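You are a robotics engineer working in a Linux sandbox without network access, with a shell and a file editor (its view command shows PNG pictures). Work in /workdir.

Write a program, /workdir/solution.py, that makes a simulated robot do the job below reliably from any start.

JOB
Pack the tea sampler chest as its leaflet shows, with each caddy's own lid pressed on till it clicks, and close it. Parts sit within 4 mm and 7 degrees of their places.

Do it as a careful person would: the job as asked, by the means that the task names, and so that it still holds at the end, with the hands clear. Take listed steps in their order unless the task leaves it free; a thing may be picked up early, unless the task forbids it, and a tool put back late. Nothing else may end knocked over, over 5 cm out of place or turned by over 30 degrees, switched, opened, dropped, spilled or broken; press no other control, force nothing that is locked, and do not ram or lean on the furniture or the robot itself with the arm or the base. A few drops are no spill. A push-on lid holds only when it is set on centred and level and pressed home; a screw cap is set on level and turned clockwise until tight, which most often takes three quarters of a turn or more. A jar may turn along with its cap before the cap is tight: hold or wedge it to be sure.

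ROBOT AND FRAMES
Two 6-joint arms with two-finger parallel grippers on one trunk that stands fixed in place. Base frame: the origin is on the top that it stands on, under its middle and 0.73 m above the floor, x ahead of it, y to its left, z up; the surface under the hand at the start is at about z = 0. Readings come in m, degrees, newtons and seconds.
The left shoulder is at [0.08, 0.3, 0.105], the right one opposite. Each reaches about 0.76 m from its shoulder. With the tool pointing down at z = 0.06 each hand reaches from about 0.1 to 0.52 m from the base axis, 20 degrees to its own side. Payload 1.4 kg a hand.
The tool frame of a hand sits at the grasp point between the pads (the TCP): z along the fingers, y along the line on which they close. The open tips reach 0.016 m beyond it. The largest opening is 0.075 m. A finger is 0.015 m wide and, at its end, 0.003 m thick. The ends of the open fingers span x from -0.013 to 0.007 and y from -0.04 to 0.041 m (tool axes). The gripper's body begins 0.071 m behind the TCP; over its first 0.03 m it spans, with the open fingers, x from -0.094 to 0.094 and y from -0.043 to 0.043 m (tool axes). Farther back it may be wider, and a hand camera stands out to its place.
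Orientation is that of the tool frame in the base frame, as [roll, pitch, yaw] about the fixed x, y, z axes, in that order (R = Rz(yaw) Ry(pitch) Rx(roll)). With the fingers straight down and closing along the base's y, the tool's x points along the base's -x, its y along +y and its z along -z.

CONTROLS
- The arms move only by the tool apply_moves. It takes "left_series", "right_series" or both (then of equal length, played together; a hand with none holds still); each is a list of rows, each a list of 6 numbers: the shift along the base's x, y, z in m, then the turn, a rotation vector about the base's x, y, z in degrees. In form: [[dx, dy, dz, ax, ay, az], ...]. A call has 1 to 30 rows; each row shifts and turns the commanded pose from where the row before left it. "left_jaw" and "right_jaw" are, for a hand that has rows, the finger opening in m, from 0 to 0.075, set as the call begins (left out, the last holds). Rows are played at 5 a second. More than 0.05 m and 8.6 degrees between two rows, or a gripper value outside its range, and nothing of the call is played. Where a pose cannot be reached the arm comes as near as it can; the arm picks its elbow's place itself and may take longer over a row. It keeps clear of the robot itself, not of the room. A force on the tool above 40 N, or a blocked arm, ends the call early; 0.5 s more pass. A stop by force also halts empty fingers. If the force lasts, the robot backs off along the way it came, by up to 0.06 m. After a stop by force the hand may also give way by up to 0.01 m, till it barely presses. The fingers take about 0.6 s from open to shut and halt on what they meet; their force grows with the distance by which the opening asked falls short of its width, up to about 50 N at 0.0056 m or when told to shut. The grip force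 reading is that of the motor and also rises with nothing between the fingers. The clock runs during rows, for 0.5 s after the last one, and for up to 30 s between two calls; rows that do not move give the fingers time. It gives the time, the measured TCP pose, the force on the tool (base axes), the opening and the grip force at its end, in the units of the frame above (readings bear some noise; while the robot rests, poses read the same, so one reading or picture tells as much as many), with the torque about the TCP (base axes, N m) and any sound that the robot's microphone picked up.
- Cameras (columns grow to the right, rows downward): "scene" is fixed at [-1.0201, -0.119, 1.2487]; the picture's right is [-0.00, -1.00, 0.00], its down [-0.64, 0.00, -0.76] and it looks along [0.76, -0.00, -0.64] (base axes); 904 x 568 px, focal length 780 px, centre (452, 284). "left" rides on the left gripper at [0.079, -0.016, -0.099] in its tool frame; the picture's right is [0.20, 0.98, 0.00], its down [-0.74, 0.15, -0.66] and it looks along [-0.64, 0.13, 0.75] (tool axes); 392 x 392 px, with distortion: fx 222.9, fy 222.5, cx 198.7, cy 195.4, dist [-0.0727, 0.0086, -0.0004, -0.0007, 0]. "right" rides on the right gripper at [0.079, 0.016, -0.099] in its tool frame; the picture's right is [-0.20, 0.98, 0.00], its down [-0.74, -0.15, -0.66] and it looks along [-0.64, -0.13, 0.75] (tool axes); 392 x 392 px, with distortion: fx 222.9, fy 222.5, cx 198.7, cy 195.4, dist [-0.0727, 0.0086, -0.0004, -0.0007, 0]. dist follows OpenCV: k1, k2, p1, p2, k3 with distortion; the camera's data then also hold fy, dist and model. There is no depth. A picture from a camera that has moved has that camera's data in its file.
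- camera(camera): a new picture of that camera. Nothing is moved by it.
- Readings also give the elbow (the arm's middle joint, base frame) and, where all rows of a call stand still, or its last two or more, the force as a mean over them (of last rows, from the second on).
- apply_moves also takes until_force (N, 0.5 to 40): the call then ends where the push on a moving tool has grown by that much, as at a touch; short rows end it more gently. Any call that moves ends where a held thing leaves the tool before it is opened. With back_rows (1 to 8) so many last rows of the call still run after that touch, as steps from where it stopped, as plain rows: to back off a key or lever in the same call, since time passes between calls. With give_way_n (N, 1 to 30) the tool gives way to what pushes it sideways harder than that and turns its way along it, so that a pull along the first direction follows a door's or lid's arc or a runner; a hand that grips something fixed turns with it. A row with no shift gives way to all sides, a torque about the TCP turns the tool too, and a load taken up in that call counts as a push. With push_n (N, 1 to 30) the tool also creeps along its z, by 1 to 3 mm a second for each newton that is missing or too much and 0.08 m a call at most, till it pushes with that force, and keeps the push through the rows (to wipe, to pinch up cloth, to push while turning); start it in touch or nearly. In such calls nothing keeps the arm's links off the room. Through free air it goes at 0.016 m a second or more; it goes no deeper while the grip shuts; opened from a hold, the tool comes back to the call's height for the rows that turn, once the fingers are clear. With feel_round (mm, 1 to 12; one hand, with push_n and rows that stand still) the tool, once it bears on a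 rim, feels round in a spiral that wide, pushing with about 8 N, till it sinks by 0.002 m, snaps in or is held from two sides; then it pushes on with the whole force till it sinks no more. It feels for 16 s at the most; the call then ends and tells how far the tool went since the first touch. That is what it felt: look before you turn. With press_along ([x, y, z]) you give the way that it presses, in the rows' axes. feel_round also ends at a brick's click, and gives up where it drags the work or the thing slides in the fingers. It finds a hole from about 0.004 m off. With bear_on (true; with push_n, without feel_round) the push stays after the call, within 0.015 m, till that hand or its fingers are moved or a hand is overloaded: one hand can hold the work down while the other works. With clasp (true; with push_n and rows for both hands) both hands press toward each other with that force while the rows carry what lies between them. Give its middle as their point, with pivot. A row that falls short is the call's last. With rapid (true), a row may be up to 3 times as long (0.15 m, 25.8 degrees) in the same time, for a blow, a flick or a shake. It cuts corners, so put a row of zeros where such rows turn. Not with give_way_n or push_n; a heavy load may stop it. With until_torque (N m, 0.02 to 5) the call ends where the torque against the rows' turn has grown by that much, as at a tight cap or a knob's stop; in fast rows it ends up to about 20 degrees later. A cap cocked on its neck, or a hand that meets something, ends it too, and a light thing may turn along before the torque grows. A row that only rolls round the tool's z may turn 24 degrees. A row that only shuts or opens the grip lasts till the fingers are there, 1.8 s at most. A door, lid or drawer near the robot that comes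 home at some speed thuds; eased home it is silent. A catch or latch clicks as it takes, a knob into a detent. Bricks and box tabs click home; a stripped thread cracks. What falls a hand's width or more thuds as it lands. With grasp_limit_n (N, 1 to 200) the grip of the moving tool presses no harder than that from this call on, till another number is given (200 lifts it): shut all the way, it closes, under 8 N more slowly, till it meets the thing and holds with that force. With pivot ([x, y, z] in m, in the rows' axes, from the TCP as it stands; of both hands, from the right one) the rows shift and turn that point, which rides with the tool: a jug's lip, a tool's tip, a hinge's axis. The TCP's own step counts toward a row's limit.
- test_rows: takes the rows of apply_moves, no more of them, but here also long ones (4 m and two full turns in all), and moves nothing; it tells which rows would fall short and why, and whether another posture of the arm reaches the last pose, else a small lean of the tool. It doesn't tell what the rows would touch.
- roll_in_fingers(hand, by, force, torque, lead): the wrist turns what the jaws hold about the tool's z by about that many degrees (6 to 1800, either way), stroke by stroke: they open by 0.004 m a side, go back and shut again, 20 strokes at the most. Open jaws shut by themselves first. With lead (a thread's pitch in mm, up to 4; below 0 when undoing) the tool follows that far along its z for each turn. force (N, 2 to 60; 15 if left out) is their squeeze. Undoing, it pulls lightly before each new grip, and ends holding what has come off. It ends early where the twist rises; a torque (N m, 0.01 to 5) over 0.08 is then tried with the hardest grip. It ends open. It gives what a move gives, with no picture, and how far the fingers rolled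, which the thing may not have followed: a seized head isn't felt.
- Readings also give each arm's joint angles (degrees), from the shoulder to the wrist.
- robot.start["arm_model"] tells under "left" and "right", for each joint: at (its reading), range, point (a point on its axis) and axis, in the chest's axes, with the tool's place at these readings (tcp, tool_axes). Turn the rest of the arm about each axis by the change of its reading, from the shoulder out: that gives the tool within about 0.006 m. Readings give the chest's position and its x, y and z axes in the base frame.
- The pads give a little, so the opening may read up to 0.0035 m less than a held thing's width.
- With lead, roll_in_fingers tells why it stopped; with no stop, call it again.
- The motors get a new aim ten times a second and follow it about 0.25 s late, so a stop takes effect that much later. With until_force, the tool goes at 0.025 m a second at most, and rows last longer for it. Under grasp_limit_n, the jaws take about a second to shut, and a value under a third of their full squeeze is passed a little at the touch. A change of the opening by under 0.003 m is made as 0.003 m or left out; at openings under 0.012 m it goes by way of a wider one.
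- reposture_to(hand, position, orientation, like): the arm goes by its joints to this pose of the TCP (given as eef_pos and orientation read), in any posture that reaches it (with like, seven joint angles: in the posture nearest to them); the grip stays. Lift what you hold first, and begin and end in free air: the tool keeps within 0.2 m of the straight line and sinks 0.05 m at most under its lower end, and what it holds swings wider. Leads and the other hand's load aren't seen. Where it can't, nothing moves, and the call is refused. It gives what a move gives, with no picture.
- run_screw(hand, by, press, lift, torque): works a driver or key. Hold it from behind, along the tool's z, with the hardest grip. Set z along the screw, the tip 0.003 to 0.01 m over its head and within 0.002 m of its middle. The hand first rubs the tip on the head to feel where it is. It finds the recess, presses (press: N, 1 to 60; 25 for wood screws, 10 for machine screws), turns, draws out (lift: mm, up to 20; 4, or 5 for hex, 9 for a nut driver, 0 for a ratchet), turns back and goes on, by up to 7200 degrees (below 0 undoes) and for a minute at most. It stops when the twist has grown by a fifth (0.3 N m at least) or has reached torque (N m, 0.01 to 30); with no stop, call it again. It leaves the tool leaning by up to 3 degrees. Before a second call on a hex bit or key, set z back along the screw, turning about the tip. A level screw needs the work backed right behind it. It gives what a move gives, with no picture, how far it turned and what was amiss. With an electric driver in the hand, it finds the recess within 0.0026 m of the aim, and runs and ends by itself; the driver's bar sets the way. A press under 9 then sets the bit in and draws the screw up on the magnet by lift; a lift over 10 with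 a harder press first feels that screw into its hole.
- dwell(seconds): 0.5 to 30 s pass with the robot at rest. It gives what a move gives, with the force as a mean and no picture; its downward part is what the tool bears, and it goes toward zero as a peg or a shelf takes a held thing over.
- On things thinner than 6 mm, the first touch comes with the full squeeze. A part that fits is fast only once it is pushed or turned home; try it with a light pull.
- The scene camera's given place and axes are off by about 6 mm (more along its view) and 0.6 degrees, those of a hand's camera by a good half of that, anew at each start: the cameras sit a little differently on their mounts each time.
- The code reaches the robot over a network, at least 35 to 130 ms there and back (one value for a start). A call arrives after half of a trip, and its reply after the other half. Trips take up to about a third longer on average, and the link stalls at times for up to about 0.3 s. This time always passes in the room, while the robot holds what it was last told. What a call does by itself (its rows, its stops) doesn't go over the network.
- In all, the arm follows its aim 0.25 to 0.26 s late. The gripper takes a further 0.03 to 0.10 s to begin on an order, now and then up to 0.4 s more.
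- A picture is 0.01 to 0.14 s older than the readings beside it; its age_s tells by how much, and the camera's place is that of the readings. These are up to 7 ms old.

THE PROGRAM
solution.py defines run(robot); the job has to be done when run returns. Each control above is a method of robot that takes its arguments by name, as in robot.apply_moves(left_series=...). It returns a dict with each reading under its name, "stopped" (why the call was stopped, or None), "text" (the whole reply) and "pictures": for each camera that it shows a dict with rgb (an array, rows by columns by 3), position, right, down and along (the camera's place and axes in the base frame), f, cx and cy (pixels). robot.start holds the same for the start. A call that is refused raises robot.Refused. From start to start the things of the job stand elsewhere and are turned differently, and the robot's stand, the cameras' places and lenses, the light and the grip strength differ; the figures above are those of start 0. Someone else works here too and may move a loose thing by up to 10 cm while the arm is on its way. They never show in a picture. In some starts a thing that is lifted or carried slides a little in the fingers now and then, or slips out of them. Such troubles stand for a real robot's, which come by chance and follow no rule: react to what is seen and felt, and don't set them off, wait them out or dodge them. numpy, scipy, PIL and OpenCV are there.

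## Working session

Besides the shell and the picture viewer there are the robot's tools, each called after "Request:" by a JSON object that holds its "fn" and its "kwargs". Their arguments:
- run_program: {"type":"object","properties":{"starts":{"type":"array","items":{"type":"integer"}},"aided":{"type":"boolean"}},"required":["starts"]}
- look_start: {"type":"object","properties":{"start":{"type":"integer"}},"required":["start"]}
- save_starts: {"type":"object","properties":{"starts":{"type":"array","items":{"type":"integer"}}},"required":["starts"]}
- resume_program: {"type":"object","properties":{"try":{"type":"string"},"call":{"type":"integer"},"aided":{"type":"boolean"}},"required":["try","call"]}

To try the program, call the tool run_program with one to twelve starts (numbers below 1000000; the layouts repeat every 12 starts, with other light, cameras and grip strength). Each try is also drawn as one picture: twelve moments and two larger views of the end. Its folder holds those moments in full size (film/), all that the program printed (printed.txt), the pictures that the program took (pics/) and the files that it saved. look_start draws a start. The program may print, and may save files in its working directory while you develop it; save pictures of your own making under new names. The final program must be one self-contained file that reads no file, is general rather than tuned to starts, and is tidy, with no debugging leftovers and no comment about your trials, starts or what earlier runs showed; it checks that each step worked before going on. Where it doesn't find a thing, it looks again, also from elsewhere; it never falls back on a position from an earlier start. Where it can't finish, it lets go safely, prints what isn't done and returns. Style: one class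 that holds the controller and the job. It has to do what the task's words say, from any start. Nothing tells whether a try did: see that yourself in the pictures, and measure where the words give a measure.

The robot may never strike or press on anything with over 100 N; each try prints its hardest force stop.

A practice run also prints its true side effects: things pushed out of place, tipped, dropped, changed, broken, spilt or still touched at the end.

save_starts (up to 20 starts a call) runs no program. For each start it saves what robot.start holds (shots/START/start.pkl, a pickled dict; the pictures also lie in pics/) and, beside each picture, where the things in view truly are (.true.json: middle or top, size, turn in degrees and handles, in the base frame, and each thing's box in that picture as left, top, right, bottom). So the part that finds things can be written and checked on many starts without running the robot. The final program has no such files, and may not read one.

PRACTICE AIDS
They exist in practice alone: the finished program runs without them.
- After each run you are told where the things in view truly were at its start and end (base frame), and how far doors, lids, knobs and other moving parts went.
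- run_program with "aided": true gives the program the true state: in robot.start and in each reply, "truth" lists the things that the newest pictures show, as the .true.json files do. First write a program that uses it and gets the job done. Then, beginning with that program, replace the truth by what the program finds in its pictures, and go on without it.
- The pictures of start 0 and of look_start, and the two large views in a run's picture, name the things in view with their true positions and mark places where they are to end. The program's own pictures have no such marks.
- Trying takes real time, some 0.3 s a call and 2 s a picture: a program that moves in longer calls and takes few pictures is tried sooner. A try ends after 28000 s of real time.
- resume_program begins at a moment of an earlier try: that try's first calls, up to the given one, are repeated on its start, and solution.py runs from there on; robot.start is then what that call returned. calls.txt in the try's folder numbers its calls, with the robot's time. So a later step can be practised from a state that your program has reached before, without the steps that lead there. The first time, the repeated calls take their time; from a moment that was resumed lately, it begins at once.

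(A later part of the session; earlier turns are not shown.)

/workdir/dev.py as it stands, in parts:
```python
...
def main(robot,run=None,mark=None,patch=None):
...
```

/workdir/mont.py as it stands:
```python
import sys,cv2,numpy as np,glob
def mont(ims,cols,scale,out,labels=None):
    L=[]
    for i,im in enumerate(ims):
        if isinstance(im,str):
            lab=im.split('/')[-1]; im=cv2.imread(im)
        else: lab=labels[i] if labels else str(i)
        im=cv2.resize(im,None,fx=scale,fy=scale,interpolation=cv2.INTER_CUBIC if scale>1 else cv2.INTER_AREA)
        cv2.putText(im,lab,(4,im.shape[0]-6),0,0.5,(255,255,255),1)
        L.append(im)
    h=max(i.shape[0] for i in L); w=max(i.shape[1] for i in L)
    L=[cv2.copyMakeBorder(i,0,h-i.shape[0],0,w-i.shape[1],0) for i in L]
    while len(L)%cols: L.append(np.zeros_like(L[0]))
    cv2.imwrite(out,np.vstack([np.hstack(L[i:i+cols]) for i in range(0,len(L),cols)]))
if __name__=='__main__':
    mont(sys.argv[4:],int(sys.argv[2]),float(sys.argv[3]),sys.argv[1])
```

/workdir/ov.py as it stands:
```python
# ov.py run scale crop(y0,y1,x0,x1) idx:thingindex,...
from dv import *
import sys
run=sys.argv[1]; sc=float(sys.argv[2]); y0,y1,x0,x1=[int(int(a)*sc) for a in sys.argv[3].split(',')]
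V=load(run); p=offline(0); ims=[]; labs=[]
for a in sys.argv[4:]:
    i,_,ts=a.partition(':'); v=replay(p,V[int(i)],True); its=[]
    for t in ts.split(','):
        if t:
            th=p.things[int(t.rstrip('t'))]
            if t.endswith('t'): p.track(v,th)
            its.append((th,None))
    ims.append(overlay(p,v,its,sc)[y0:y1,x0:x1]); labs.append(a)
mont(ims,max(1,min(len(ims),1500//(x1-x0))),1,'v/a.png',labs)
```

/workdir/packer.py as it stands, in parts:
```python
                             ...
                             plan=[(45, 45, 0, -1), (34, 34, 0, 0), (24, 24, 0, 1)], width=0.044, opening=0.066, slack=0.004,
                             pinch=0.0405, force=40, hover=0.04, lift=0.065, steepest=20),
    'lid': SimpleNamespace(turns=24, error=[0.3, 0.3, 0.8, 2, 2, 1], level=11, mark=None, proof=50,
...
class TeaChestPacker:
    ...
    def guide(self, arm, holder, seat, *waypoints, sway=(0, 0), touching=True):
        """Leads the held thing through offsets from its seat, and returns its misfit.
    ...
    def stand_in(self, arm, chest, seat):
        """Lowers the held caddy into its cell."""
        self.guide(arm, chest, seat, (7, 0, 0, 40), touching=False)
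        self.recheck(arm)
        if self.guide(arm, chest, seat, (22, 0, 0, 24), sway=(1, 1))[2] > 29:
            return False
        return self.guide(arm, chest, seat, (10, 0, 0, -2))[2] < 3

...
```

```bash
cd /workdir && sed -n '/done 3/,$p' runs/013_start15/dev.txt | cut -c1-140 | head -70
```

```text
== done 3 call 94 t 203 real 70
  plan right black caddy (0, 28)
  plan right black caddy (0, 28)
   v4 track black caddy True n106 s0.86 e449 [ 1.   0.2  0.1  0.  -0.   0.2]
   v5 track black caddy True n96 s0.85 e516 [ 0.1 -0.1  0.1  0.   0.   0.1]
   #100 jaw 0 -> 43.6 34.2
== took black caddy call 101 t 214 real 83
   v6 track black caddy True n107 s0.95 e652 [ 1.  -0.1  0.3 -0.  -0.5 -0.1]
   v6 track chest True n213 s0.80 e871 [ 0.2  0.2  0.   0.1 -0.  -0.1]
   #104 to [ 0.  0. 40.] -> [ 0.2  0.7 39.8 -0.   0.2  0.1] F [-0.2 -0.5  0.1]
   v7 track black caddy True n52 s0.49 e29 [ 0.2 -0.1  0.1 -0.  -0.2 -0.1]
   v7 track chest True n192 s0.60 e841 [-0.6 -0.1 -0.2  0.   0.  -0. ]
   #106 to [ 0.  0. 24.] -> [-0.9  0.3 25.3  0.3 -0.  -0.1] F [ 1.3  0.3 -0.3]
   #107 to [ 0.  0. -2.] -> [-0.  -0.1  3.7  0.2 -0.1  0.1] F [ 1.5 -0.6  6.2]
   v8 track black caddy True n106 s0.95 e640 [ 0.  -0.  -0.  -0.  -0.1 -0.1]
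   v8 track chest True n217 s0.80 e882 [-0.9 -0.4  0.  -0.   0.  -0. ]
   #111 to [ 0.  0. 40.] -> [ 0.7 -0.1 40.  -0.   0.   0.1] F [-0.4  0.1  0.5]
   v9 track black caddy True n53 s0.49 e53 [ 0.1 -0.1  0.  -0.  -0.1 -0. ]
   v9 track chest True n192 s0.75 e891 [ 0.4  0.1 -0.2  0.   0.   0. ]
   #113 to [ 0.  0. 24.] -> [-1.2  1.1 23.9  0.4  0.1  0.2] F [ 1.4 -1.3  0.6]
   #114 to [ 0.  0. -2.] -> [-0.5  1.3  3.3  0.3 -0.  -0.3] F [ 1.  -1.3  7.2]
   v10 track black caddy True n49 s0.44 e56 [-0. -0. -0. -0. -0. -0.]
   v10 track chest True n215 s0.80 e872 [-1.6 -0.1  0.2  0.1 -0.1 -0.2]
   #118 to [ 0.  0. 40.] -> [ 0.7  0.3 40.6 -0.1 -0.1  0.1] F [ 1.  -0.4  1.1]
   v11 track black caddy True n57 s0.46 e24 [ 0. -0. -0. -0. -0. -0.]
   v11 track chest True n188 s0.74 e881 [ 0.9  0.  -0.1 -0.   0.1  0.1]
   #120 to [ 0.  0. 24.] -> [-1.1  0.8 23.5  0.3  0.2 -0.2] F [ 1.4 -0.3 -0.5]
   #121 to [ 0.  0. -2.] -> [ 0.1  0.6  3.   0.2  0.1 -0.1] F [ 0.9 -0.4  6.8]
   #123 jaw 48 -> 48.2 0.1
   v12 track chest True n218 s0.59 e944 [-0.3 -2.1  0.2  0.1 -0.  -0.7]
   v12 track black caddy True n71 s0.77 e308 [-1.9  0.3  0.5 -0.3  0.1 -0.5]
== done 4 call 125 t 257 real 168
  plan right yellow caddy (0, 28)
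  plan right yellow caddy (0, 28)
   v13 track yellow caddy True n86 s0.80 e360 [ 0.   0.4 -0.3  0.   0.  -0.1]
   v14 track yellow caddy True n101 s0.70 e461 [-0.2 -0.1 -0.  -0.   0.  -0.2]
   #131 jaw 0 -> 43.6 34.0
== took yellow caddy call 132 t 269 real 187
   v15 track yellow caddy True n74 s0.74 e309 [ 2.7  0.1 -0.7  0.  -1.2  0. ]
   v15 track chest True n248 s0.91 e1201 [ 0.7  0.6  0.2  0.1  0.1 -0. ]
   #135 to [ 0.  0. 40.] -> [ 0.6 -0.6 39.7 -0.  -0.5  0. ] F [ 0.5 -0.2  0.4]
   v16 track yellow caddy True n81 s0.81 e407 [ 0.3  0.  -0.2  0.1 -0.4 -0. ]
   v16 track chest True n221 s0.75 e1016 [-0.   0.1 -0.1  0.1  0.1  0. ]
   #137 to [ 0.  0. 24.] -> [ 1.3  0.3 24.6 -0.  -0.   0. ] F [ 2.1 -0.4 -0.1]
   #138 to [ 0.  0. -2.] -> [ 1.5  1.2  2.8 -0.1 -0.  -0.4] F [ 1.4 -1.5  6.7]
   #140 jaw 48 -> 48.2 0.1
   v17 track chest True n249 s0.71 e997 [-0.2  0.   0.1  0.   0.1  0.1]
   v17 track yellow caddy True n46 s0.66 e171 [-0.2  1.7  0.   0.1 -0.2  0.8]
== done 5 call 142 t 287 real 223
  plan right blue caddy (0, 28)
  plan right blue caddy (0, 28)
   v18 track blue caddy True n117 s0.96 e581 [ 0.7 -0.1 -0.1 -0.  -0.   0. ]
   v19 track blue caddy True n97 s0.80 e525 [-0.  -0.1  0.3  0.1 -0.   0.1]
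   #148 jaw 0 -> 43.2 38.3
== took blue caddy call 149 t 300 real 240
   v20 track blue caddy True n75 s0.57 e271 [-0.3  0.1  0.5 -0.   0.  -0. ]
   v20 track chest True n241 s0.98 e992 [ 0.7  0.1  0.  -0.  -0.1  0. ]
   #152 to [ 0.  0. 40.] -> [ 1.2  0.6 38.3  0.2 -0.1 -0. ] F [0.4 0.5 0.1]
   v21 track blue caddy True n95 s0.80 e468 [ 0.5 -0.1 -0.1 -0.1 -0.2 -0.1]
   v21 track chest True n229 s0.99 e1072 [-0.  -0.1 -0.3  0.  -0.1 -0. ]
   #154 to [ 0.  0. 24.] -> [ 0.8  0.1 25.   0.  -0.4  0.1] F [0.7 1.5 0.1]
   #155 to [ 0.  0. -2.] -> [ 0.8  0.6  2.5  0.2 -0.1 -0.5] F [2.1 0.3 5.6]
   #157 jaw 48 -> 48.2 0.0
   v22 track chest True n256 s0.89 e1118 [-0.1  0.  -0.  -0.  -0.1  0.1]
   v22 track blue caddy True n68 s0.82 e283 [-0.6  0.1  0.  -0.1  0.2 -0.7]
== done 6 call 159 t 318 real 272
  plan right purple caddy (0, 27)
  plan right purple caddy (0, 27)
   v23 track purple caddy True n118 s0.98 e529 [-0.7  0.6 -0.  -0.   0.1  1.2]
   v24 track purple caddy True n91 s0.79 e419 [-0.2  0.5  0.1  0.   0.   0.1]
```

```bash
cd /workdir && sed -n '/took purple/,$p' runs/013_start15/dev.txt | cut -c1-140 | head -12; python ov.py 013_start15 1.3 0,260,50,340 7:9t 12:9t,0t 17:5t,0t 26:8t,0t 27:8t
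```

```text
== took purple caddy call 166 t 329 real 289
   v25 track purple caddy True n103 s0.91 e582 [ 1.2 -0.3  0.2 -0.2 -0.5 -0.1]
   v25 track chest True n225 s0.99 e1118 [ 0.4  0.1 -0.3 -0.   0.   0. ]
   #170 to [ 0.  0. 40.] -> [ 0.5 -0.3 39.1 -0.   0.   0.2] F [-0.9  0.6 -0.2]
   v26 track purple caddy True n101 s0.89 e549 [ 0.1 -0.1  0.  -0.1 -0.2 -0. ]
   v26 track chest True n201 s0.99 e1139 [ 0.  -0.1 -0.1 -0.1  0.   0. ]
   #172 to [ 0.  0. 24.] -> [-0.2 -0.3 24.1 -0.  -0.  -0. ] F [ 2.  -0.2  0.5]
   #173 to [ 0.  0. -2.] -> [0.  0.2 3.  0.  0.1 0. ] F [ 1.  -1.2  6.9]
   v27 track purple caddy True n103 s0.91 e577 [ 0.  -0.1 -0.  -0.1 -0.1 -0.1]
   v27 track chest True n226 s0.86 e1018 [-0.1 -0.3  0.2 -0.   0.  -0. ]
   #177 to [ 0.  0. 40.] -> [ 0.3 -0.  39.4 -0.1  0.   0.1] F [-0.9  0.5 -0.2]
   v28 track purple caddy True n102 s0.89 e562 [ 0.  -0.1 -0.  -0.1 -0.  -0. ]
```

View /workdir/v/a.png

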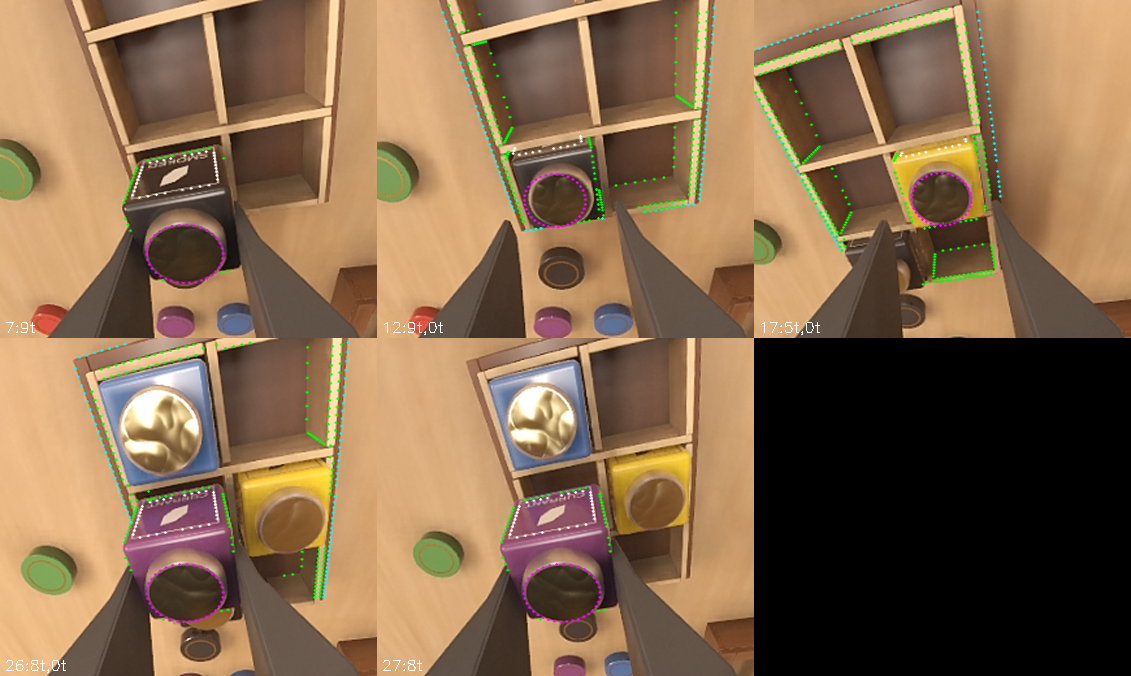

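```bash
cd /workdir && python - <<'E'
s=open('packer.py').read()
s=s.replace("return self.guide(arm, chest, seat, (10, 0, 0, -2))[2] < 3","return self.guide(arm, chest, seat, (10, 0, 0, 2))[2] < 6.5").replace("pinch=0.0405","pinch=0.0415")
open('packer.py','w').write(s)
E
cat > solution.py <<'E'
import sys; sys.path.insert(0,'/workdir')
from dev import *
def run(robot): main(robot,'013_start15','took purple caddy')
E
sed -n '165,167p' runs/013_start15/calls.txt; head -2 runs/013_start15/calls.txt
```

```text
165 326.7 s apply_moves
166 329.2 s apply_moves
167 335.9 s apply_moves
1 0.1 s camera
2 1.5 s apply_moves
```

Request:
{"fn": "resume_program", "kwargs": {"try": "013_start15", "call": 166, "aided": true}}

```text
start 15: the program ran to its end; ended at 476 s after 88 calls; force stops 0; side effects: chest green is still touched; picture: runs/014_start15/film.png
truly, at the start (base frame, m): sampler chest middle [0.312, -0.278, 0.02], turned -34.0 degrees; long divider middle [0.153, -0.137, 0.022], turned -51.0 degrees; short divider middle [0.102, -0.179, 0.022], turned -51.0 degrees; short divider middle [0.127, -0.158, 0.022], turned -51.0 degrees; small red caddy middle [0.251, 0.024, 0.028], turned -50.0 degrees; small yellow caddy middle [0.283, -0.102, 0.028], turned -56.0 degrees; small green caddy middle [0.187, 0.094, 0.028], turned -25.0 degrees; small blue caddy middle [0.132, -0.012, 0.028], turned -26.0 degrees; small purple caddy middle [0.329, -0.041, 0.028], turned -64.0 degrees; small black caddy middle [0.209, -0.062, 0.028], turned -47.0 degrees; glazed chest lid middle [0.61, -0.311, 0.033], turned -38.0 degrees; red caddy lid middle [0.353, -0.554, 0.007], turned -38.0 degrees; yellow caddy lid middle [0.55, -0.501, 0.007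], turned -69.0 degrees; green caddy lid middle [0.253, -0.416, 0.007], turned -64.0 degrees; blue caddy lid middle [0.489, -0.416, 0.007], turned -46.0 degrees; purple caddy lid middle [0.448, -0.463, 0.007], turned -69.0 degrees
truly, at the end (base frame, m): sampler chest middle [0.31, -0.277, 0.02], turned -35.0 degrees; long divider middle [0.311, -0.277, 0.023], turned 145.0 degrees; short divider middle [0.332, -0.292, 0.023], turned -125.0 degrees; short divider middle [0.29, -0.262, 0.023], turned -126.0 degrees; small red caddy middle [0.283, -0.227, 0.034], turned -125.0 degrees; small yellow caddy middle [0.328, -0.256, 0.034], turned -125.0 degrees; small green caddy middle [0.323, -0.126, 0.116], turned 79.0 degrees; small blue caddy middle [0.253, -0.268, 0.034], turned -37.0 degrees; small purple caddy middle [0.295, -0.297, 0.034], turned 145.0 degrees; small black caddy middle [0.337, -0.326, 0.034], turned -126.0 degrees; glazed chest lid middle [0.61, -0.311, 0.033], turned -38.0 degrees; red caddy lid middle [0.353, -0.554, 0.007], turned -38.0 degrees; yellow caddy lid middle [0.55, -0.501, 0.007], turned -69.0 degrees; green caddy lid middle [0.253, -0.416, 0.007], turned -64.0 degrees; blue caddy lid middle [0.489, -0.416, 0.007], turned -46.0 degrees; purple caddy lid middle [0.448, -0.463, 0.007], turned -69.0 degrees
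FAILED the chest cannot be found
```

```bash
cd /workdir && sed -n '/done 7/,$p' runs/014_start15/dev.txt | grep -v "track chest True" | cut -c1-140 | head -90
```

```text
== done 7 call 177 t 351 real 46
  plan right red caddy (0, 29)
  plan right red caddy (0, 29)
   v3 track red caddy True n98 s0.88 e428 [ 0.   0.1 -0.1 -0.   0.   0.3]
   v4 track red caddy True n104 s0.94 e609 [-0.5  0.2  0.1  0.   0.   0.2]
   #184 jaw 0 -> 43.2 33.5
== took red caddy call 185 t 368 real 72
   v5 track red caddy True n100 s0.85 e553 [ 0.6 -0.1  0.1 -0.1 -0.3 -0.1]
   #188 to [ 0.  0. 40.] -> [ 0.6  0.3 40.1 -0.1 -0.1  0.4] F [-0.2  0.3  0.6]
   v6 track red caddy True n83 s0.60 e368 [-0.2  0.1  0.  -0.   0.1 -0. ]
   #190 to [ 0.  0. 24.] -> [-0.4  0.  24.7 -0.1 -0.2 -0.1] F [0.8 0.8 0.5]
   #191 to [0. 0. 2.] -> [ 0.1 -0.6  2.  -0.1 -0.1 -0. ] F [ 0.2 -0.9  2.4]
   #193 jaw 48 -> 48.2 0.1
   v7 track red caddy True n55 s0.66 e141 [ 0.4 -1.2 -0.5 -0.2  0.1 -0. ]
== done 8 call 195 t 386 real 111
  plan right green caddy (0, 26)
  plan right green caddy (0, 26)
   v8 track green caddy True n111 s0.89 e497 [ 0.9  0.6  0.2  0.1 -0.  -0.4]
   v9 track green caddy True n108 s0.83 e569 [-0.2  0.2  0.2  0.1  0.   0.2]
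   #201 jaw 0 -> 43.2 33.5
== took green caddy call 202 t 399 real 132
   v10 track green caddy True n107 s0.93 e633 [ 0.8 -0.1  0.2 -0.1 -0.4  0. ]
   v10 track chest False n98 s0.32 e249 [ 0.  0.  0. -0. -0.  0.]
   v10 search chest False 
   v11 search chest False 
   v12 search chest False 
   v13 search chest False 
   v14 search chest False 
   v15 search chest False 
   v16 search chest False 
   v17 search chest False 
   v18 search chest False 
   v19 search chest False 
   v20 search chest False 
   v21 search chest False 
   v22 search chest False 
   v23 search chest False 
   v24 search chest False 
   v25 search chest False 
   v26 search chest False 
   v27 search chest False 
   v28 search chest False 
   v29 search chest False 
   v30 search chest False 
   v31 search chest False 
   v32 search chest False 
   v33 search chest False 
   v34 search chest False 
   v35 search chest False 
FAILED the chest cannot be found
```

```bash
cd /workdir && python ov.py 014_start15 1.3 0,260,30,360 10 10:0 13 13:0t
```

```text
(no output)
```

View /workdir/v/a.png

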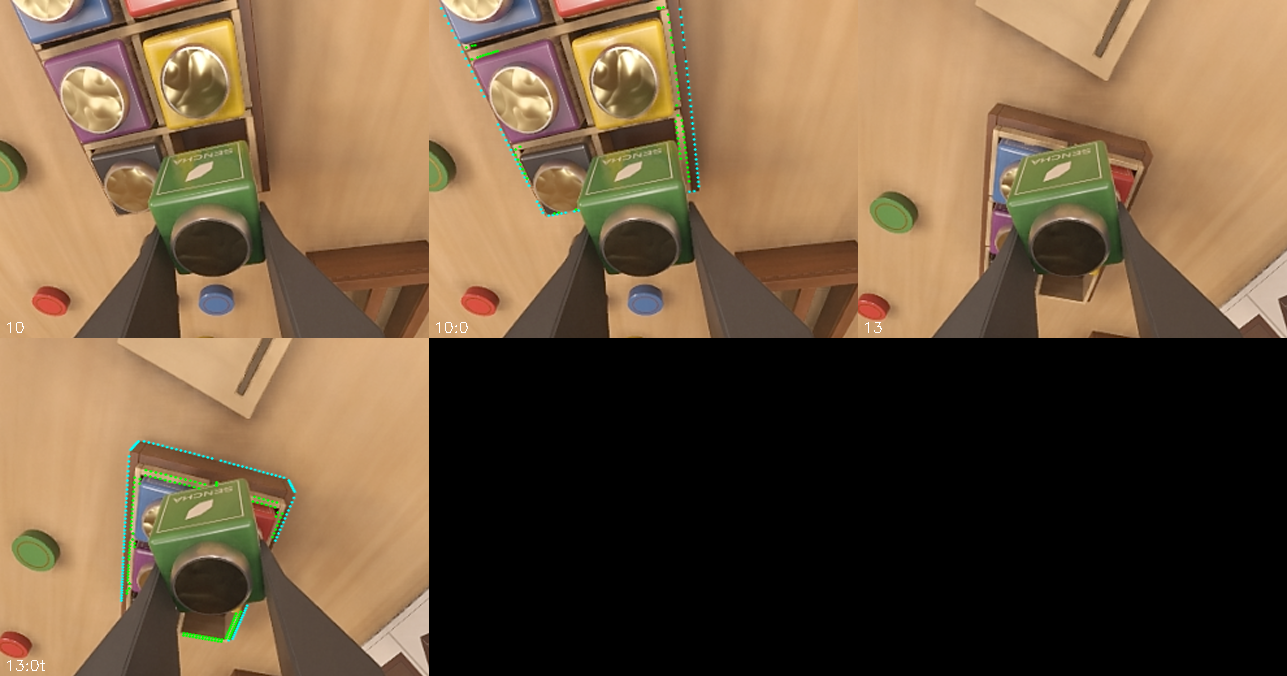

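```bash
cd /workdir && wc -l packer.py dev.py dv.py ov.py && sed -n 1,330p packer.py
```

```text
 1242 packer.py
   81 dev.py
  100 dv.py
   14 ov.py
 1437 total
"""Packs the tea sampler chest: dividers, caddies, caddy lids, chest lid.

Every part is located by fitting its edges in the pictures of a hand camera.  The same fits
calibrate the arms, whose readings are off by some millimetres and degrees.  Poses are 4 x 4
matrices in metres, shapes are written in millimetres.
"""
from types import SimpleNamespace

import cv2
import numpy as np
from numpy.linalg import inv, norm
from scipy.linalg import eigh
from scipy.spatial import ConvexHull
from scipy.spatial.transform import Rotation

MM = 1e-3
DEG = np.pi / 180
MM_DEG = np.array([MM] * 3 + [DEG] * 3)

# Arm: joint limits, dead band from friction and stiffness (N m / rad) of the six joints.
LOWER = np.array([-140, -84, 12, -85, -80, -114]) * DEG
UPPER = np.array([140, 112, 170, 85.5, 80, 114]) * DEG
DEAD_BAND = np.array([0.12, 0.6, 0.45, 0.3, 0.2, 0.3]) * DEG
STIFFNESS = np.array([80, 80, 80, 10, 10, 10.0])
WRIST_TO_TCP = np.array([0.044, 0, 0.1663])
TRAVEL_HEIGHT = 0.088
PINCH = 0.009
OUT_OF_REACH = -1000
LEAFLET_LEAN, WALL_BEHIND = 26 * DEG, 135
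# Posts of the hands, by direction from the arm's foot (degrees, to its inner side) and distance.
PARKED = {'right': (-15, 0.2, 0.125), 'left': (5, 0.14, 0.125)}
SWEEP = {'right': (-60, 70), 'left': (5, 70)}
SURVEY = {'right': [(10, 0.35, 0), (-15, 0.35, 0), (-38, 0.33, 0), (-20, 0.18, 0), (20, 0.18, 0),
                    (60, 0.17, 0), (62, 0.31, 0), (35, 0.31, 0)],
          'left': [(20, 0.17, 0), (60, 0.17, 0), (55, 0.28, 0)]}
# Views of the chest: distance before its middle, turn of the hand (None: facing it), height and tilt.
CHEST_VIEWS = [(0.06, None, 0.12, 0), (0, -85, 0.1, 0), (0, 0, 0.14, 0), (0, 85, 0.1, 0), (0.03, None, 0.09, 25)]
RACK_HEIGHT, RACK_PITCH = 0.014, 0.033
FINGERS_DOWN = np.diag([-1.0, 1, -1])
CAMERA_MOUNT = {'right': [79, 16.2, -99.2, -29.48, -36.24, 96.78],
                'left': [79, -16.2, -99.2, -34.36, -27.96, 74.73]}

# Calibration of an arm, in mm and degrees: joint offsets, sag of joints 2 to 5, play of joint 1,
# shift and turn of the camera on its mount, of the arm's foot, and of the tool in this posture.
CALIBRATION = np.r_[np.zeros(6), 0.38, 0.35, -0.9, -0.8, 0.12, np.zeros(10), -0.4, np.zeros(7)]
CALIBRATION_SPREAD = np.r_[0.7, 0.7, 0.7, 2.5, 2, 2.5, 0.2, 0.3, 0.3, 0.4, 0.03,
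                           3, 3, 3, 0.3, 0.3, 0.3, 3, 3, 2, 0.2, 0.3, 0.5,
                           0.4, 0.4, 0.4, 0.1, 0.1, 0.1]

# How an edge shows: its inner side is paler, darker or painted, it is any step, or a thin line.
PALE, DARK, PAINT, STEP, LINE = range(5)
# The paints in RGB, in a light in which the table looks like TABLE.
TABLE = np.array([160, 120, 82.0])
PAINTS = {'red': [170, 42, 38], 'yellow': [176, 136, 26], 'green': [66, 102, 40],
          'blue': [52, 84, 134], 'purple': [104, 42, 92], 'black': [50, 42, 40]}
SURFACES = {'table': TABLE, 'shade': [110, 82, 58], 'wood': [84, 47, 28], 'paper': [165, 152, 145],
            **PAINTS, 'blue side': [98, 102, 122]}
# The leaflet's plan: each caddy's cell, in mm in the chest's frame, whose plate faces -y.
CELLS = {'red': (-51, 25.5), 'yellow': (0, 25.5), 'green': (51, 25.5),
         'blue': (-51, -25.5), 'purple': (0, -25.5), 'black': (51, -25.5)}
# The kinds of things.  turns: like positions in a full turn; error: how well a fit tells the pose
# (mm, degrees); level and plan: the height at which it is sought from above, and nested rectangles
# (half length, half width, sign) in which its mark is or is not expected there.
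KINDS = {
    'chest': SimpleNamespace(turns=2, error=[0.15, 0.15, 0.2, 0.1, 0.1, 0.07], level=40, mark='ridge', proof=300,
                             plan=[(80, 54, 0, 1), (73, 48, 0, 0), (62, 36, 0, -1)]),
    'divider': SimpleNamespace(turns=2, error=[0.3, 0.1, 0.5, 0.5, 0.3, 0.1], level=39, mark='ridge', proof=200,
                               plan=[(68, 3, 0, -1), (52, 3, 0, 1)], width=0.004, opening=0.024, slack=0.012,
                               pinch=0.022, force=40, hover=0.04, lift=0.045, steepest=20),
    'caddy': SimpleNamespace(turns=4, error=[0.4, 0.4, 0.7, 1, 1, 0.7], level=33, mark=None, proof=85,
                             plan=[(45, 45, 0, -1), (34, 34, 0, 0), (24, 24, 0, 1)], width=0.044, opening=0.066, slack=0.004,
                             pinch=0.0415, force=40, hover=0.04, lift=0.065, steepest=20),
    'lid': SimpleNamespace(turns=24, error=[0.3, 0.3, 0.8, 2, 2, 1], level=11, mark=None, proof=50,
                           plan=[(32, 32, 0, -1), (24, 24, 0, 0), (17, 17, 0, 1)], width=0.04, opening=0.06, slack=0.005,
                           pinch=0.0095, force=35, hover=0.035, lift=0.028, steepest=25),
    'cover': SimpleNamespace(turns=2, error=[0.3, 0.3, 0.4, 0.2, 0.2, 0.1], level=30, mark='wood', proof=300,
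                             plan=[(115, 90, 0, -1), (95, 70, 0, 0), (85, 60, 0, 1)], width=0.011, opening=0.04, slack=0.015,
                             pinch=0.054, force=50, hover=0.035, lift=0.05, steepest=35),
    'jaws': SimpleNamespace(turns=1, error=[0.4, 0.3, 0.5, 0.5, 0.5, 0.5])}
LEAFLET_PLAN = [(250, 40, 0, -1), (210, 20, 20, 1)]
# How far a thing may have shifted unnoticed: on the table, and in the fingers.
RESTING = np.array([4, 4, 0.2, 0.2, 0.2, 5.0])
SLIPPING = np.array([3, 0.3, 3, 1, 6, 0.7])
GRIPPED = np.array([1, 0.3, 1, 0.5, 1, 0.3])
SEATED = np.array([1.5, 1.5, 3, 3, 3, 2.0])
RELEASED = np.array([0.8, 0.8, 0.3, 0.4, 0.4, 1])
D = dict(lx=78.4, ly=52.85, t=3.6, slot=2.75, rim=30.7, floor=7.4,
         dt=1.95, dl=78.0, ds=52.0, dh=34.0, notch=2.75, nd=17.0,
         cw=21.9, cr=3.0, ch=46.5, nr=17.0, nh=55.3, fr=15.4, lw=17.6, l0=6.0, l1=41.0,
         cap=20.0, caph=13.7, capr=1.0, ring=14.2,
         vx=85.0, vy=59.5, vh=44.0, wx=71.3, wy=45.7, bar=6.8, hx=20.0, hy=5.5, hh=66.0, vw=6.0,
         f0=8.8, f1=7.0, fz=15.0, ft=3.4, fs=0.95, fo=9.25, fn=5.0, fg=-0.55, fi=3.6)


class TeaChestPacker:
    """The controller of the two arms, and the job."""

    def __init__(self, robot):
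        self.robot, self.done = robot, 0
        self.state = np.zeros(0)
        self.covariance = np.zeros((0, 0))
        self.arms = {}
        for side, sign in (('right', 1), ('left', -1)):
            self.arms[side] = SimpleNamespace(
                side=side, sign=sign, foot=np.array([0.06, -0.3 * sign]), joints=None, play=0.0, held=None, parked=False,
                heading=np.zeros(6), bias=np.zeros(6), last_look=np.zeros(6),
                slot=self.add_unknowns(CALIBRATION, CALIBRATION_SPREAD))
        self.right, self.left = self.arms['right'], self.arms['left']
        self.take_readings(robot.start)
        for arm in self.arms.values():
            arm.command = self.forward(arm, arm.joints)
        self.things, self.nothing = [], self.add_unknowns(np.zeros(6), np.zeros(6))
        self.chest = self.add_thing('chest', 'chest', self.chest_shape())
        self.dividers = [self.add_thing('long divider', 'divider', self.divider_shape(D['dl']))]
        self.dividers += [self.add_thing('short divider', 'divider', self.divider_shape(D['ds']))
                          for _ in range(2)]
        self.caddies = {colour: self.add_thing(colour + ' caddy', 'caddy', self.caddy_shape(), colour)
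                        for colour in CELLS}
        self.lids = {colour: self.add_thing(colour + ' lid', 'lid', self.lid_shape(), colour)
                     for colour in CELLS}
        self.cover = self.add_thing('chest lid', 'cover', self.cover_shape())
        self.fixtures = [self.box((-22, 22), (-22, 22), (0, 900)), self.box((-50, 50), (-50, 50), (0, 70))]
        self.fixtures += [self.box((-10, 120), (y - 100, y + 100), (0, 25)) for y in (-300, 300)]

    # ------------------------------------------------------------------ poses

    @staticmethod
    def pose(rotation=np.eye(3), position=(0, 0, 0)):
        result = np.eye(4)
        result[:3, :3], result[:3, 3] = rotation, position
        return result

    def motion(self, vector):
        """The pose of a shift followed by a rotation vector."""
        vector = np.asarray(vector, float)
        return self.pose(cv2.Rodrigues(vector[3:])[0], vector[:3])

    @staticmethod
    def vector(pose):
        return np.r_[pose[:3, 3], Rotation.from_matrix(pose[:3, :3]).as_rotvec()]

    def flat(self, x=0.0, y=0.0, z=0.0, yaw=0.0):
        return self.motion([x, y, z, 0, 0, yaw])

    @staticmethod
    def carry(pose, points):
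        return np.asarray(points) @ pose[:3, :3].T + pose[:3, 3]

    @staticmethod
    def yaw_of(pose):
        return np.arctan2(pose[1, 0], pose[0, 0])

    @staticmethod
    def turn(axis, angle):
        return cv2.Rodrigues(np.eye(3)[axis] * angle)[0]

    def hand_pose(self, position, yaw, tilt=0.0):
        """Fingers down, the camera looking along yaw; a tilt points the fingers that way too."""
        return self.pose(self.turn(2, yaw) @ self.turn(1, -tilt) @ FINGERS_DOWN, position)

    # ------------------------------------------------------------------ arm model

    def forward(self, arm, joints):
        """The tool's pose by the arm's drawing."""
        forearm = joints[1] + joints[2] - np.pi / 2
        pitch = forearm + joints[3] - np.pi / 2
        out = (0.02 + 0.264 * np.sin(joints[1]) + 0.245 * np.cos(forearm)
               + 0.06 * np.sin(forearm) - 0.074 * np.sin(pitch))
        height = (0.105 + 0.264 * np.cos(joints[1]) - 0.245 * np.sin(forearm)
                  + 0.06 * np.cos(forearm) - 0.074 * np.cos(pitch))
        wrist = [0.06 + out * np.cos(joints[0]), -0.3 * arm.sign + out * np.sin(joints[0]), height]
        rotation = (self.turn(2, joints[0]) @ self.turn(1, pitch) @ self.turn(0, joints[4])
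                    @ self.turn(2, joints[5]) @ FINGERS_DOWN)
        return self.pose(rotation, wrist + rotation @ WRIST_TO_TCP)

    def inverse(self, arm, pose):
        """The joints for a pose by the arm's drawing, whatever their limits."""
        x, y, z = pose[:3, 3] - pose[:3, :3] @ WRIST_TO_TCP - [0.06, -0.3 * arm.sign, 0.105]
        azimuth = np.arctan2(y, x)
        local = self.turn(2, -azimuth) @ pose[:3, :3] @ FINGERS_DOWN
        pitch = np.arctan2(local[0, 2], local[2, 2])
        out, up = np.hypot(x, y) - 0.02 + 0.074 * np.sin(pitch), z + 0.074 * np.cos(pitch)
        span, lower, upper = np.hypot(out, up), np.hypot(0.245, 0.06), 0.264
        at_shoulder = np.arccos(np.clip((upper**2 + span**2 - lower**2) / (2 * upper * span), -1, 1))
        at_elbow = np.arccos(np.clip((upper**2 + lower**2 - span**2) / (2 * upper * lower), -1, 1))
        shoulder = np.arctan2(out, up) - at_shoulder
        elbow = np.pi - at_elbow + np.arctan2(0.06, 0.245)
        return np.array([azimuth, shoulder, elbow, pitch - shoulder - elbow + np.pi,
                         -np.arcsin(local[1, 2]), np.arctan2(local[1, 0], local[1, 1])])

    def jacobian(self, arm, joints):
        here = self.forward(arm, joints)
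        return np.array([self.difference(self.forward(arm, joints + step), here) / 1e-6
                         for step in 1e-6 * np.eye(6)]).T

    @staticmethod
    def difference(pose, origin):
        """Shift and rotation vector from origin to pose, in base axes."""
        turn = Rotation.from_matrix(pose[:3, :3] @ origin[:3, :3].T).as_rotvec()
        return np.r_[pose[:3, 3] - origin[:3, 3], turn]

    @staticmethod
    def joint_errors(calibration, joints, play):
        """How far the links stand from their motors' readings."""
        loads = [np.sin(joints[1]), np.cos(joints[1] + joints[2] - 1.81) - 1,
                 -np.sin(joints[1:4].sum()), np.sin(joints[4])]
        return (calibration[:6] + np.r_[-calibration[10] * play, calibration[6:10] * loads, 0]) * DEG

    def tool(self, arm, joints=None, calibration=None):
        """The tool's true pose, as far as the arm is calibrated."""
        joints = arm.joints if joints is None else joints
        calibration = self.state[arm.slot] if calibration is None else calibration
        true_joints = joints + self.joint_errors(calibration, joints, arm.play)
        return (self.motion(calibration[17:23] * MM_DEG) @ self.forward(arm, true_joints)
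                @ self.motion(calibration[23:] * MM_DEG))

    def mount(self, arm, calibration=None):
        """The camera's pose in the tool frame."""
        calibration = self.state[arm.slot] if calibration is None else calibration
        return (self.motion(CAMERA_MOUNT[arm.side] * MM_DEG)
                @ self.motion(calibration[11:17] * MM_DEG))

    def solve(self, arm, pose):
        """The joint readings at which the tool truly has this pose."""
        calibration = self.state[arm.slot]
        true_joints = self.inverse(arm, inv(self.motion(calibration[17:23] * MM_DEG)) @ pose
                                   @ inv(self.motion(calibration[23:] * MM_DEG)))
        joints = true_joints - self.joint_errors(calibration, true_joints, arm.play)
        joints = true_joints - self.joint_errors(calibration, joints, arm.play)
        swing = joints[0] - arm.joints[0]
        if abs(swing) > 0.04 * DEG:
            joints[0] += (np.sign(swing) - arm.play) * calibration[10] * DEG
        return joints

    def margin(self, arm, pose):
        """The least distance of a joint from its limit at this pose; negative out of reach."""
        joints = self.solve(arm, pose)
        if joints[2] < 15 * DEG:
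            return -1.0
        return min((joints - LOWER).min(), (UPPER - joints).min())

    # ------------------------------------------------------------------ motion

    def take_readings(self, reply):
        for side, arm in self.arms.items():
            raw = np.array(reply[side + '_joint angles'])[[0, 1, 3, 4, 5, 6]] * DEG
            joints = (raw - [0, 0, 0, 0, np.pi / 2, 0]) * [arm.sign, 1, 1, 1, -arm.sign, -arm.sign]
            turn = Rotation.from_euler('xyz', reply[side + '_orientation'], degrees=True)
            read = self.pose(turn.as_matrix(), reply[side + '_eef_pos'])
            weights = np.array([5, 5, 5, 1, 1, 1.0])
            rows = np.vstack([self.jacobian(arm, joints) * weights[:, None], np.eye(6)])
            miss = np.r_[self.difference(read, self.forward(arm, joints)) * weights, np.zeros(6)]
            joints += np.linalg.lstsq(rows, miss, rcond=None)[0]
            if arm.joints is not None:
                arm.play = np.clip(arm.play + (joints[0] - arm.joints[0]) / (0.12 * DEG), -1, 1)
            arm.joints = joints
            arm.gap = reply[side + '_finger_gap']
            arm.force = np.array(reply.get(side + '_mean force', reply[side + '_ft_force']))
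        self.reply = reply

    def play_rows(self, arm, commands, **options):
        """Sends joint commands as rows.  Tells whether all of them were played."""
        rows, last = [], arm.command
        for joints in commands:
            goal = self.forward(arm, joints)
            step = self.difference(goal, last)
            parts = int(max(norm(step[:3]) / 0.049, norm(step[3:]) / (8.5 * DEG))) + 1
            rows += [np.r_[step[:3], step[3:] / DEG] / parts] * parts
            last = goal
        for first in range(0, len(rows), 30):
            series = [row.tolist() for row in rows[first:first + 30]]
            reply = self.robot.apply_moves(**{arm.side + '_series': series}, **options)
            self.take_readings(reply)
            if reply['stopped'] or any('hand' in key for key in reply):
                arm.command, arm.bias = self.forward(arm, arm.joints), np.zeros(6)
                self.check_grip(arm)
                return False
        arm.command = last
        self.check_grip(arm)
        return True

    def check_grip(self, arm):
        """Raises LookupError if what the hand should hold is gone."""
        thing = arm.held
        if thing and arm.gap < 0.45 * KINDS[thing.kind].width:
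            pose, arm.held = self.frame(thing), None
            self.attach(thing, None, self.flat(*pose[:2, 3], 0, self.yaw_of(pose)), RESTING)
            raise LookupError(f'the {thing.name} slipped out of the fingers')

    def follow(self, arm, path, touching=False, **options):
        """Leads the joints along a path, with the lead that their friction needs."""
        commands, last = [], arm.joints
        for joints in path:
            moving = np.abs(joints - last) > 0.03 * DEG
            arm.heading = np.where(moving, np.sign(joints - last), arm.heading)
            last = np.where(moving, joints, last)
            commands.append(np.clip(joints + arm.bias + arm.heading * DEAD_BAND,
                                    LOWER - 2 * DEG, UPPER + 2 * DEG))
        done = self.play_rows(arm, commands, **options)
        if done and not touching:
            lag = commands[-1] - arm.joints - arm.heading * DEAD_BAND
            arm.bias += 0.6 * np.clip(lag - arm.bias, -DEG, DEG)
        return done

    def line(self, arm, start, goal, pace=0.02):
        """The joints along a straight line between two poses, by pace metres a row."""
        step = self.difference(goal, start)
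        count = int(max(norm(step[:3]) / pace, norm(step[3:]) / (5 * DEG))) + 2
        shares = (1 - np.cos(np.pi * np.arange(1, count + 1) / count)) / 2
        return [self.solve(arm, self.pose(self.motion(step * share)[:3, :3] @ start[:3, :3],
                                          start[:3, 3] + step[:3] * share)) for share in shares]

    def swing(self, arm, start, goal):
        """The joints on an even turn between two poses, which takes the tool round the arm's foot."""
        first, last = self.solve(arm, start), self.solve(arm, goal)
        count = int(max(norm(goal[:3, 3] - start[:3, 3]) / 0.03, abs(last - first).max() / (6 * DEG))) + 2
        shares = np.arange(1, count + 1) / count
        return [first + (last - first) * share for share in (shares + (1 - np.cos(np.pi * shares)) / 2) / 2]

    def move(self, arm, goal, pace=0.02, **options):
        return self.follow(arm, self.line(arm, self.tool(arm), goal, pace), **options)

    def leaned(self, arm, pose):
        """The pose, with the fingers pointed away from the arm's foot as far as the joints need."""
        outward = pose[:2, 3] - arm.foot
        axis = np.array([outward[1], -outward[0], 0]) / norm(outward)
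        choices = [self.pose(cv2.Rodrigues(axis * lean * DEG)[0] @ pose[:3, :3], pose[:3, 3])
                   for lean in range(0, 64, 3)]
        return max(choices, key=lambda choice: min(self.margin(arm, choice), 2 * DEG))
```

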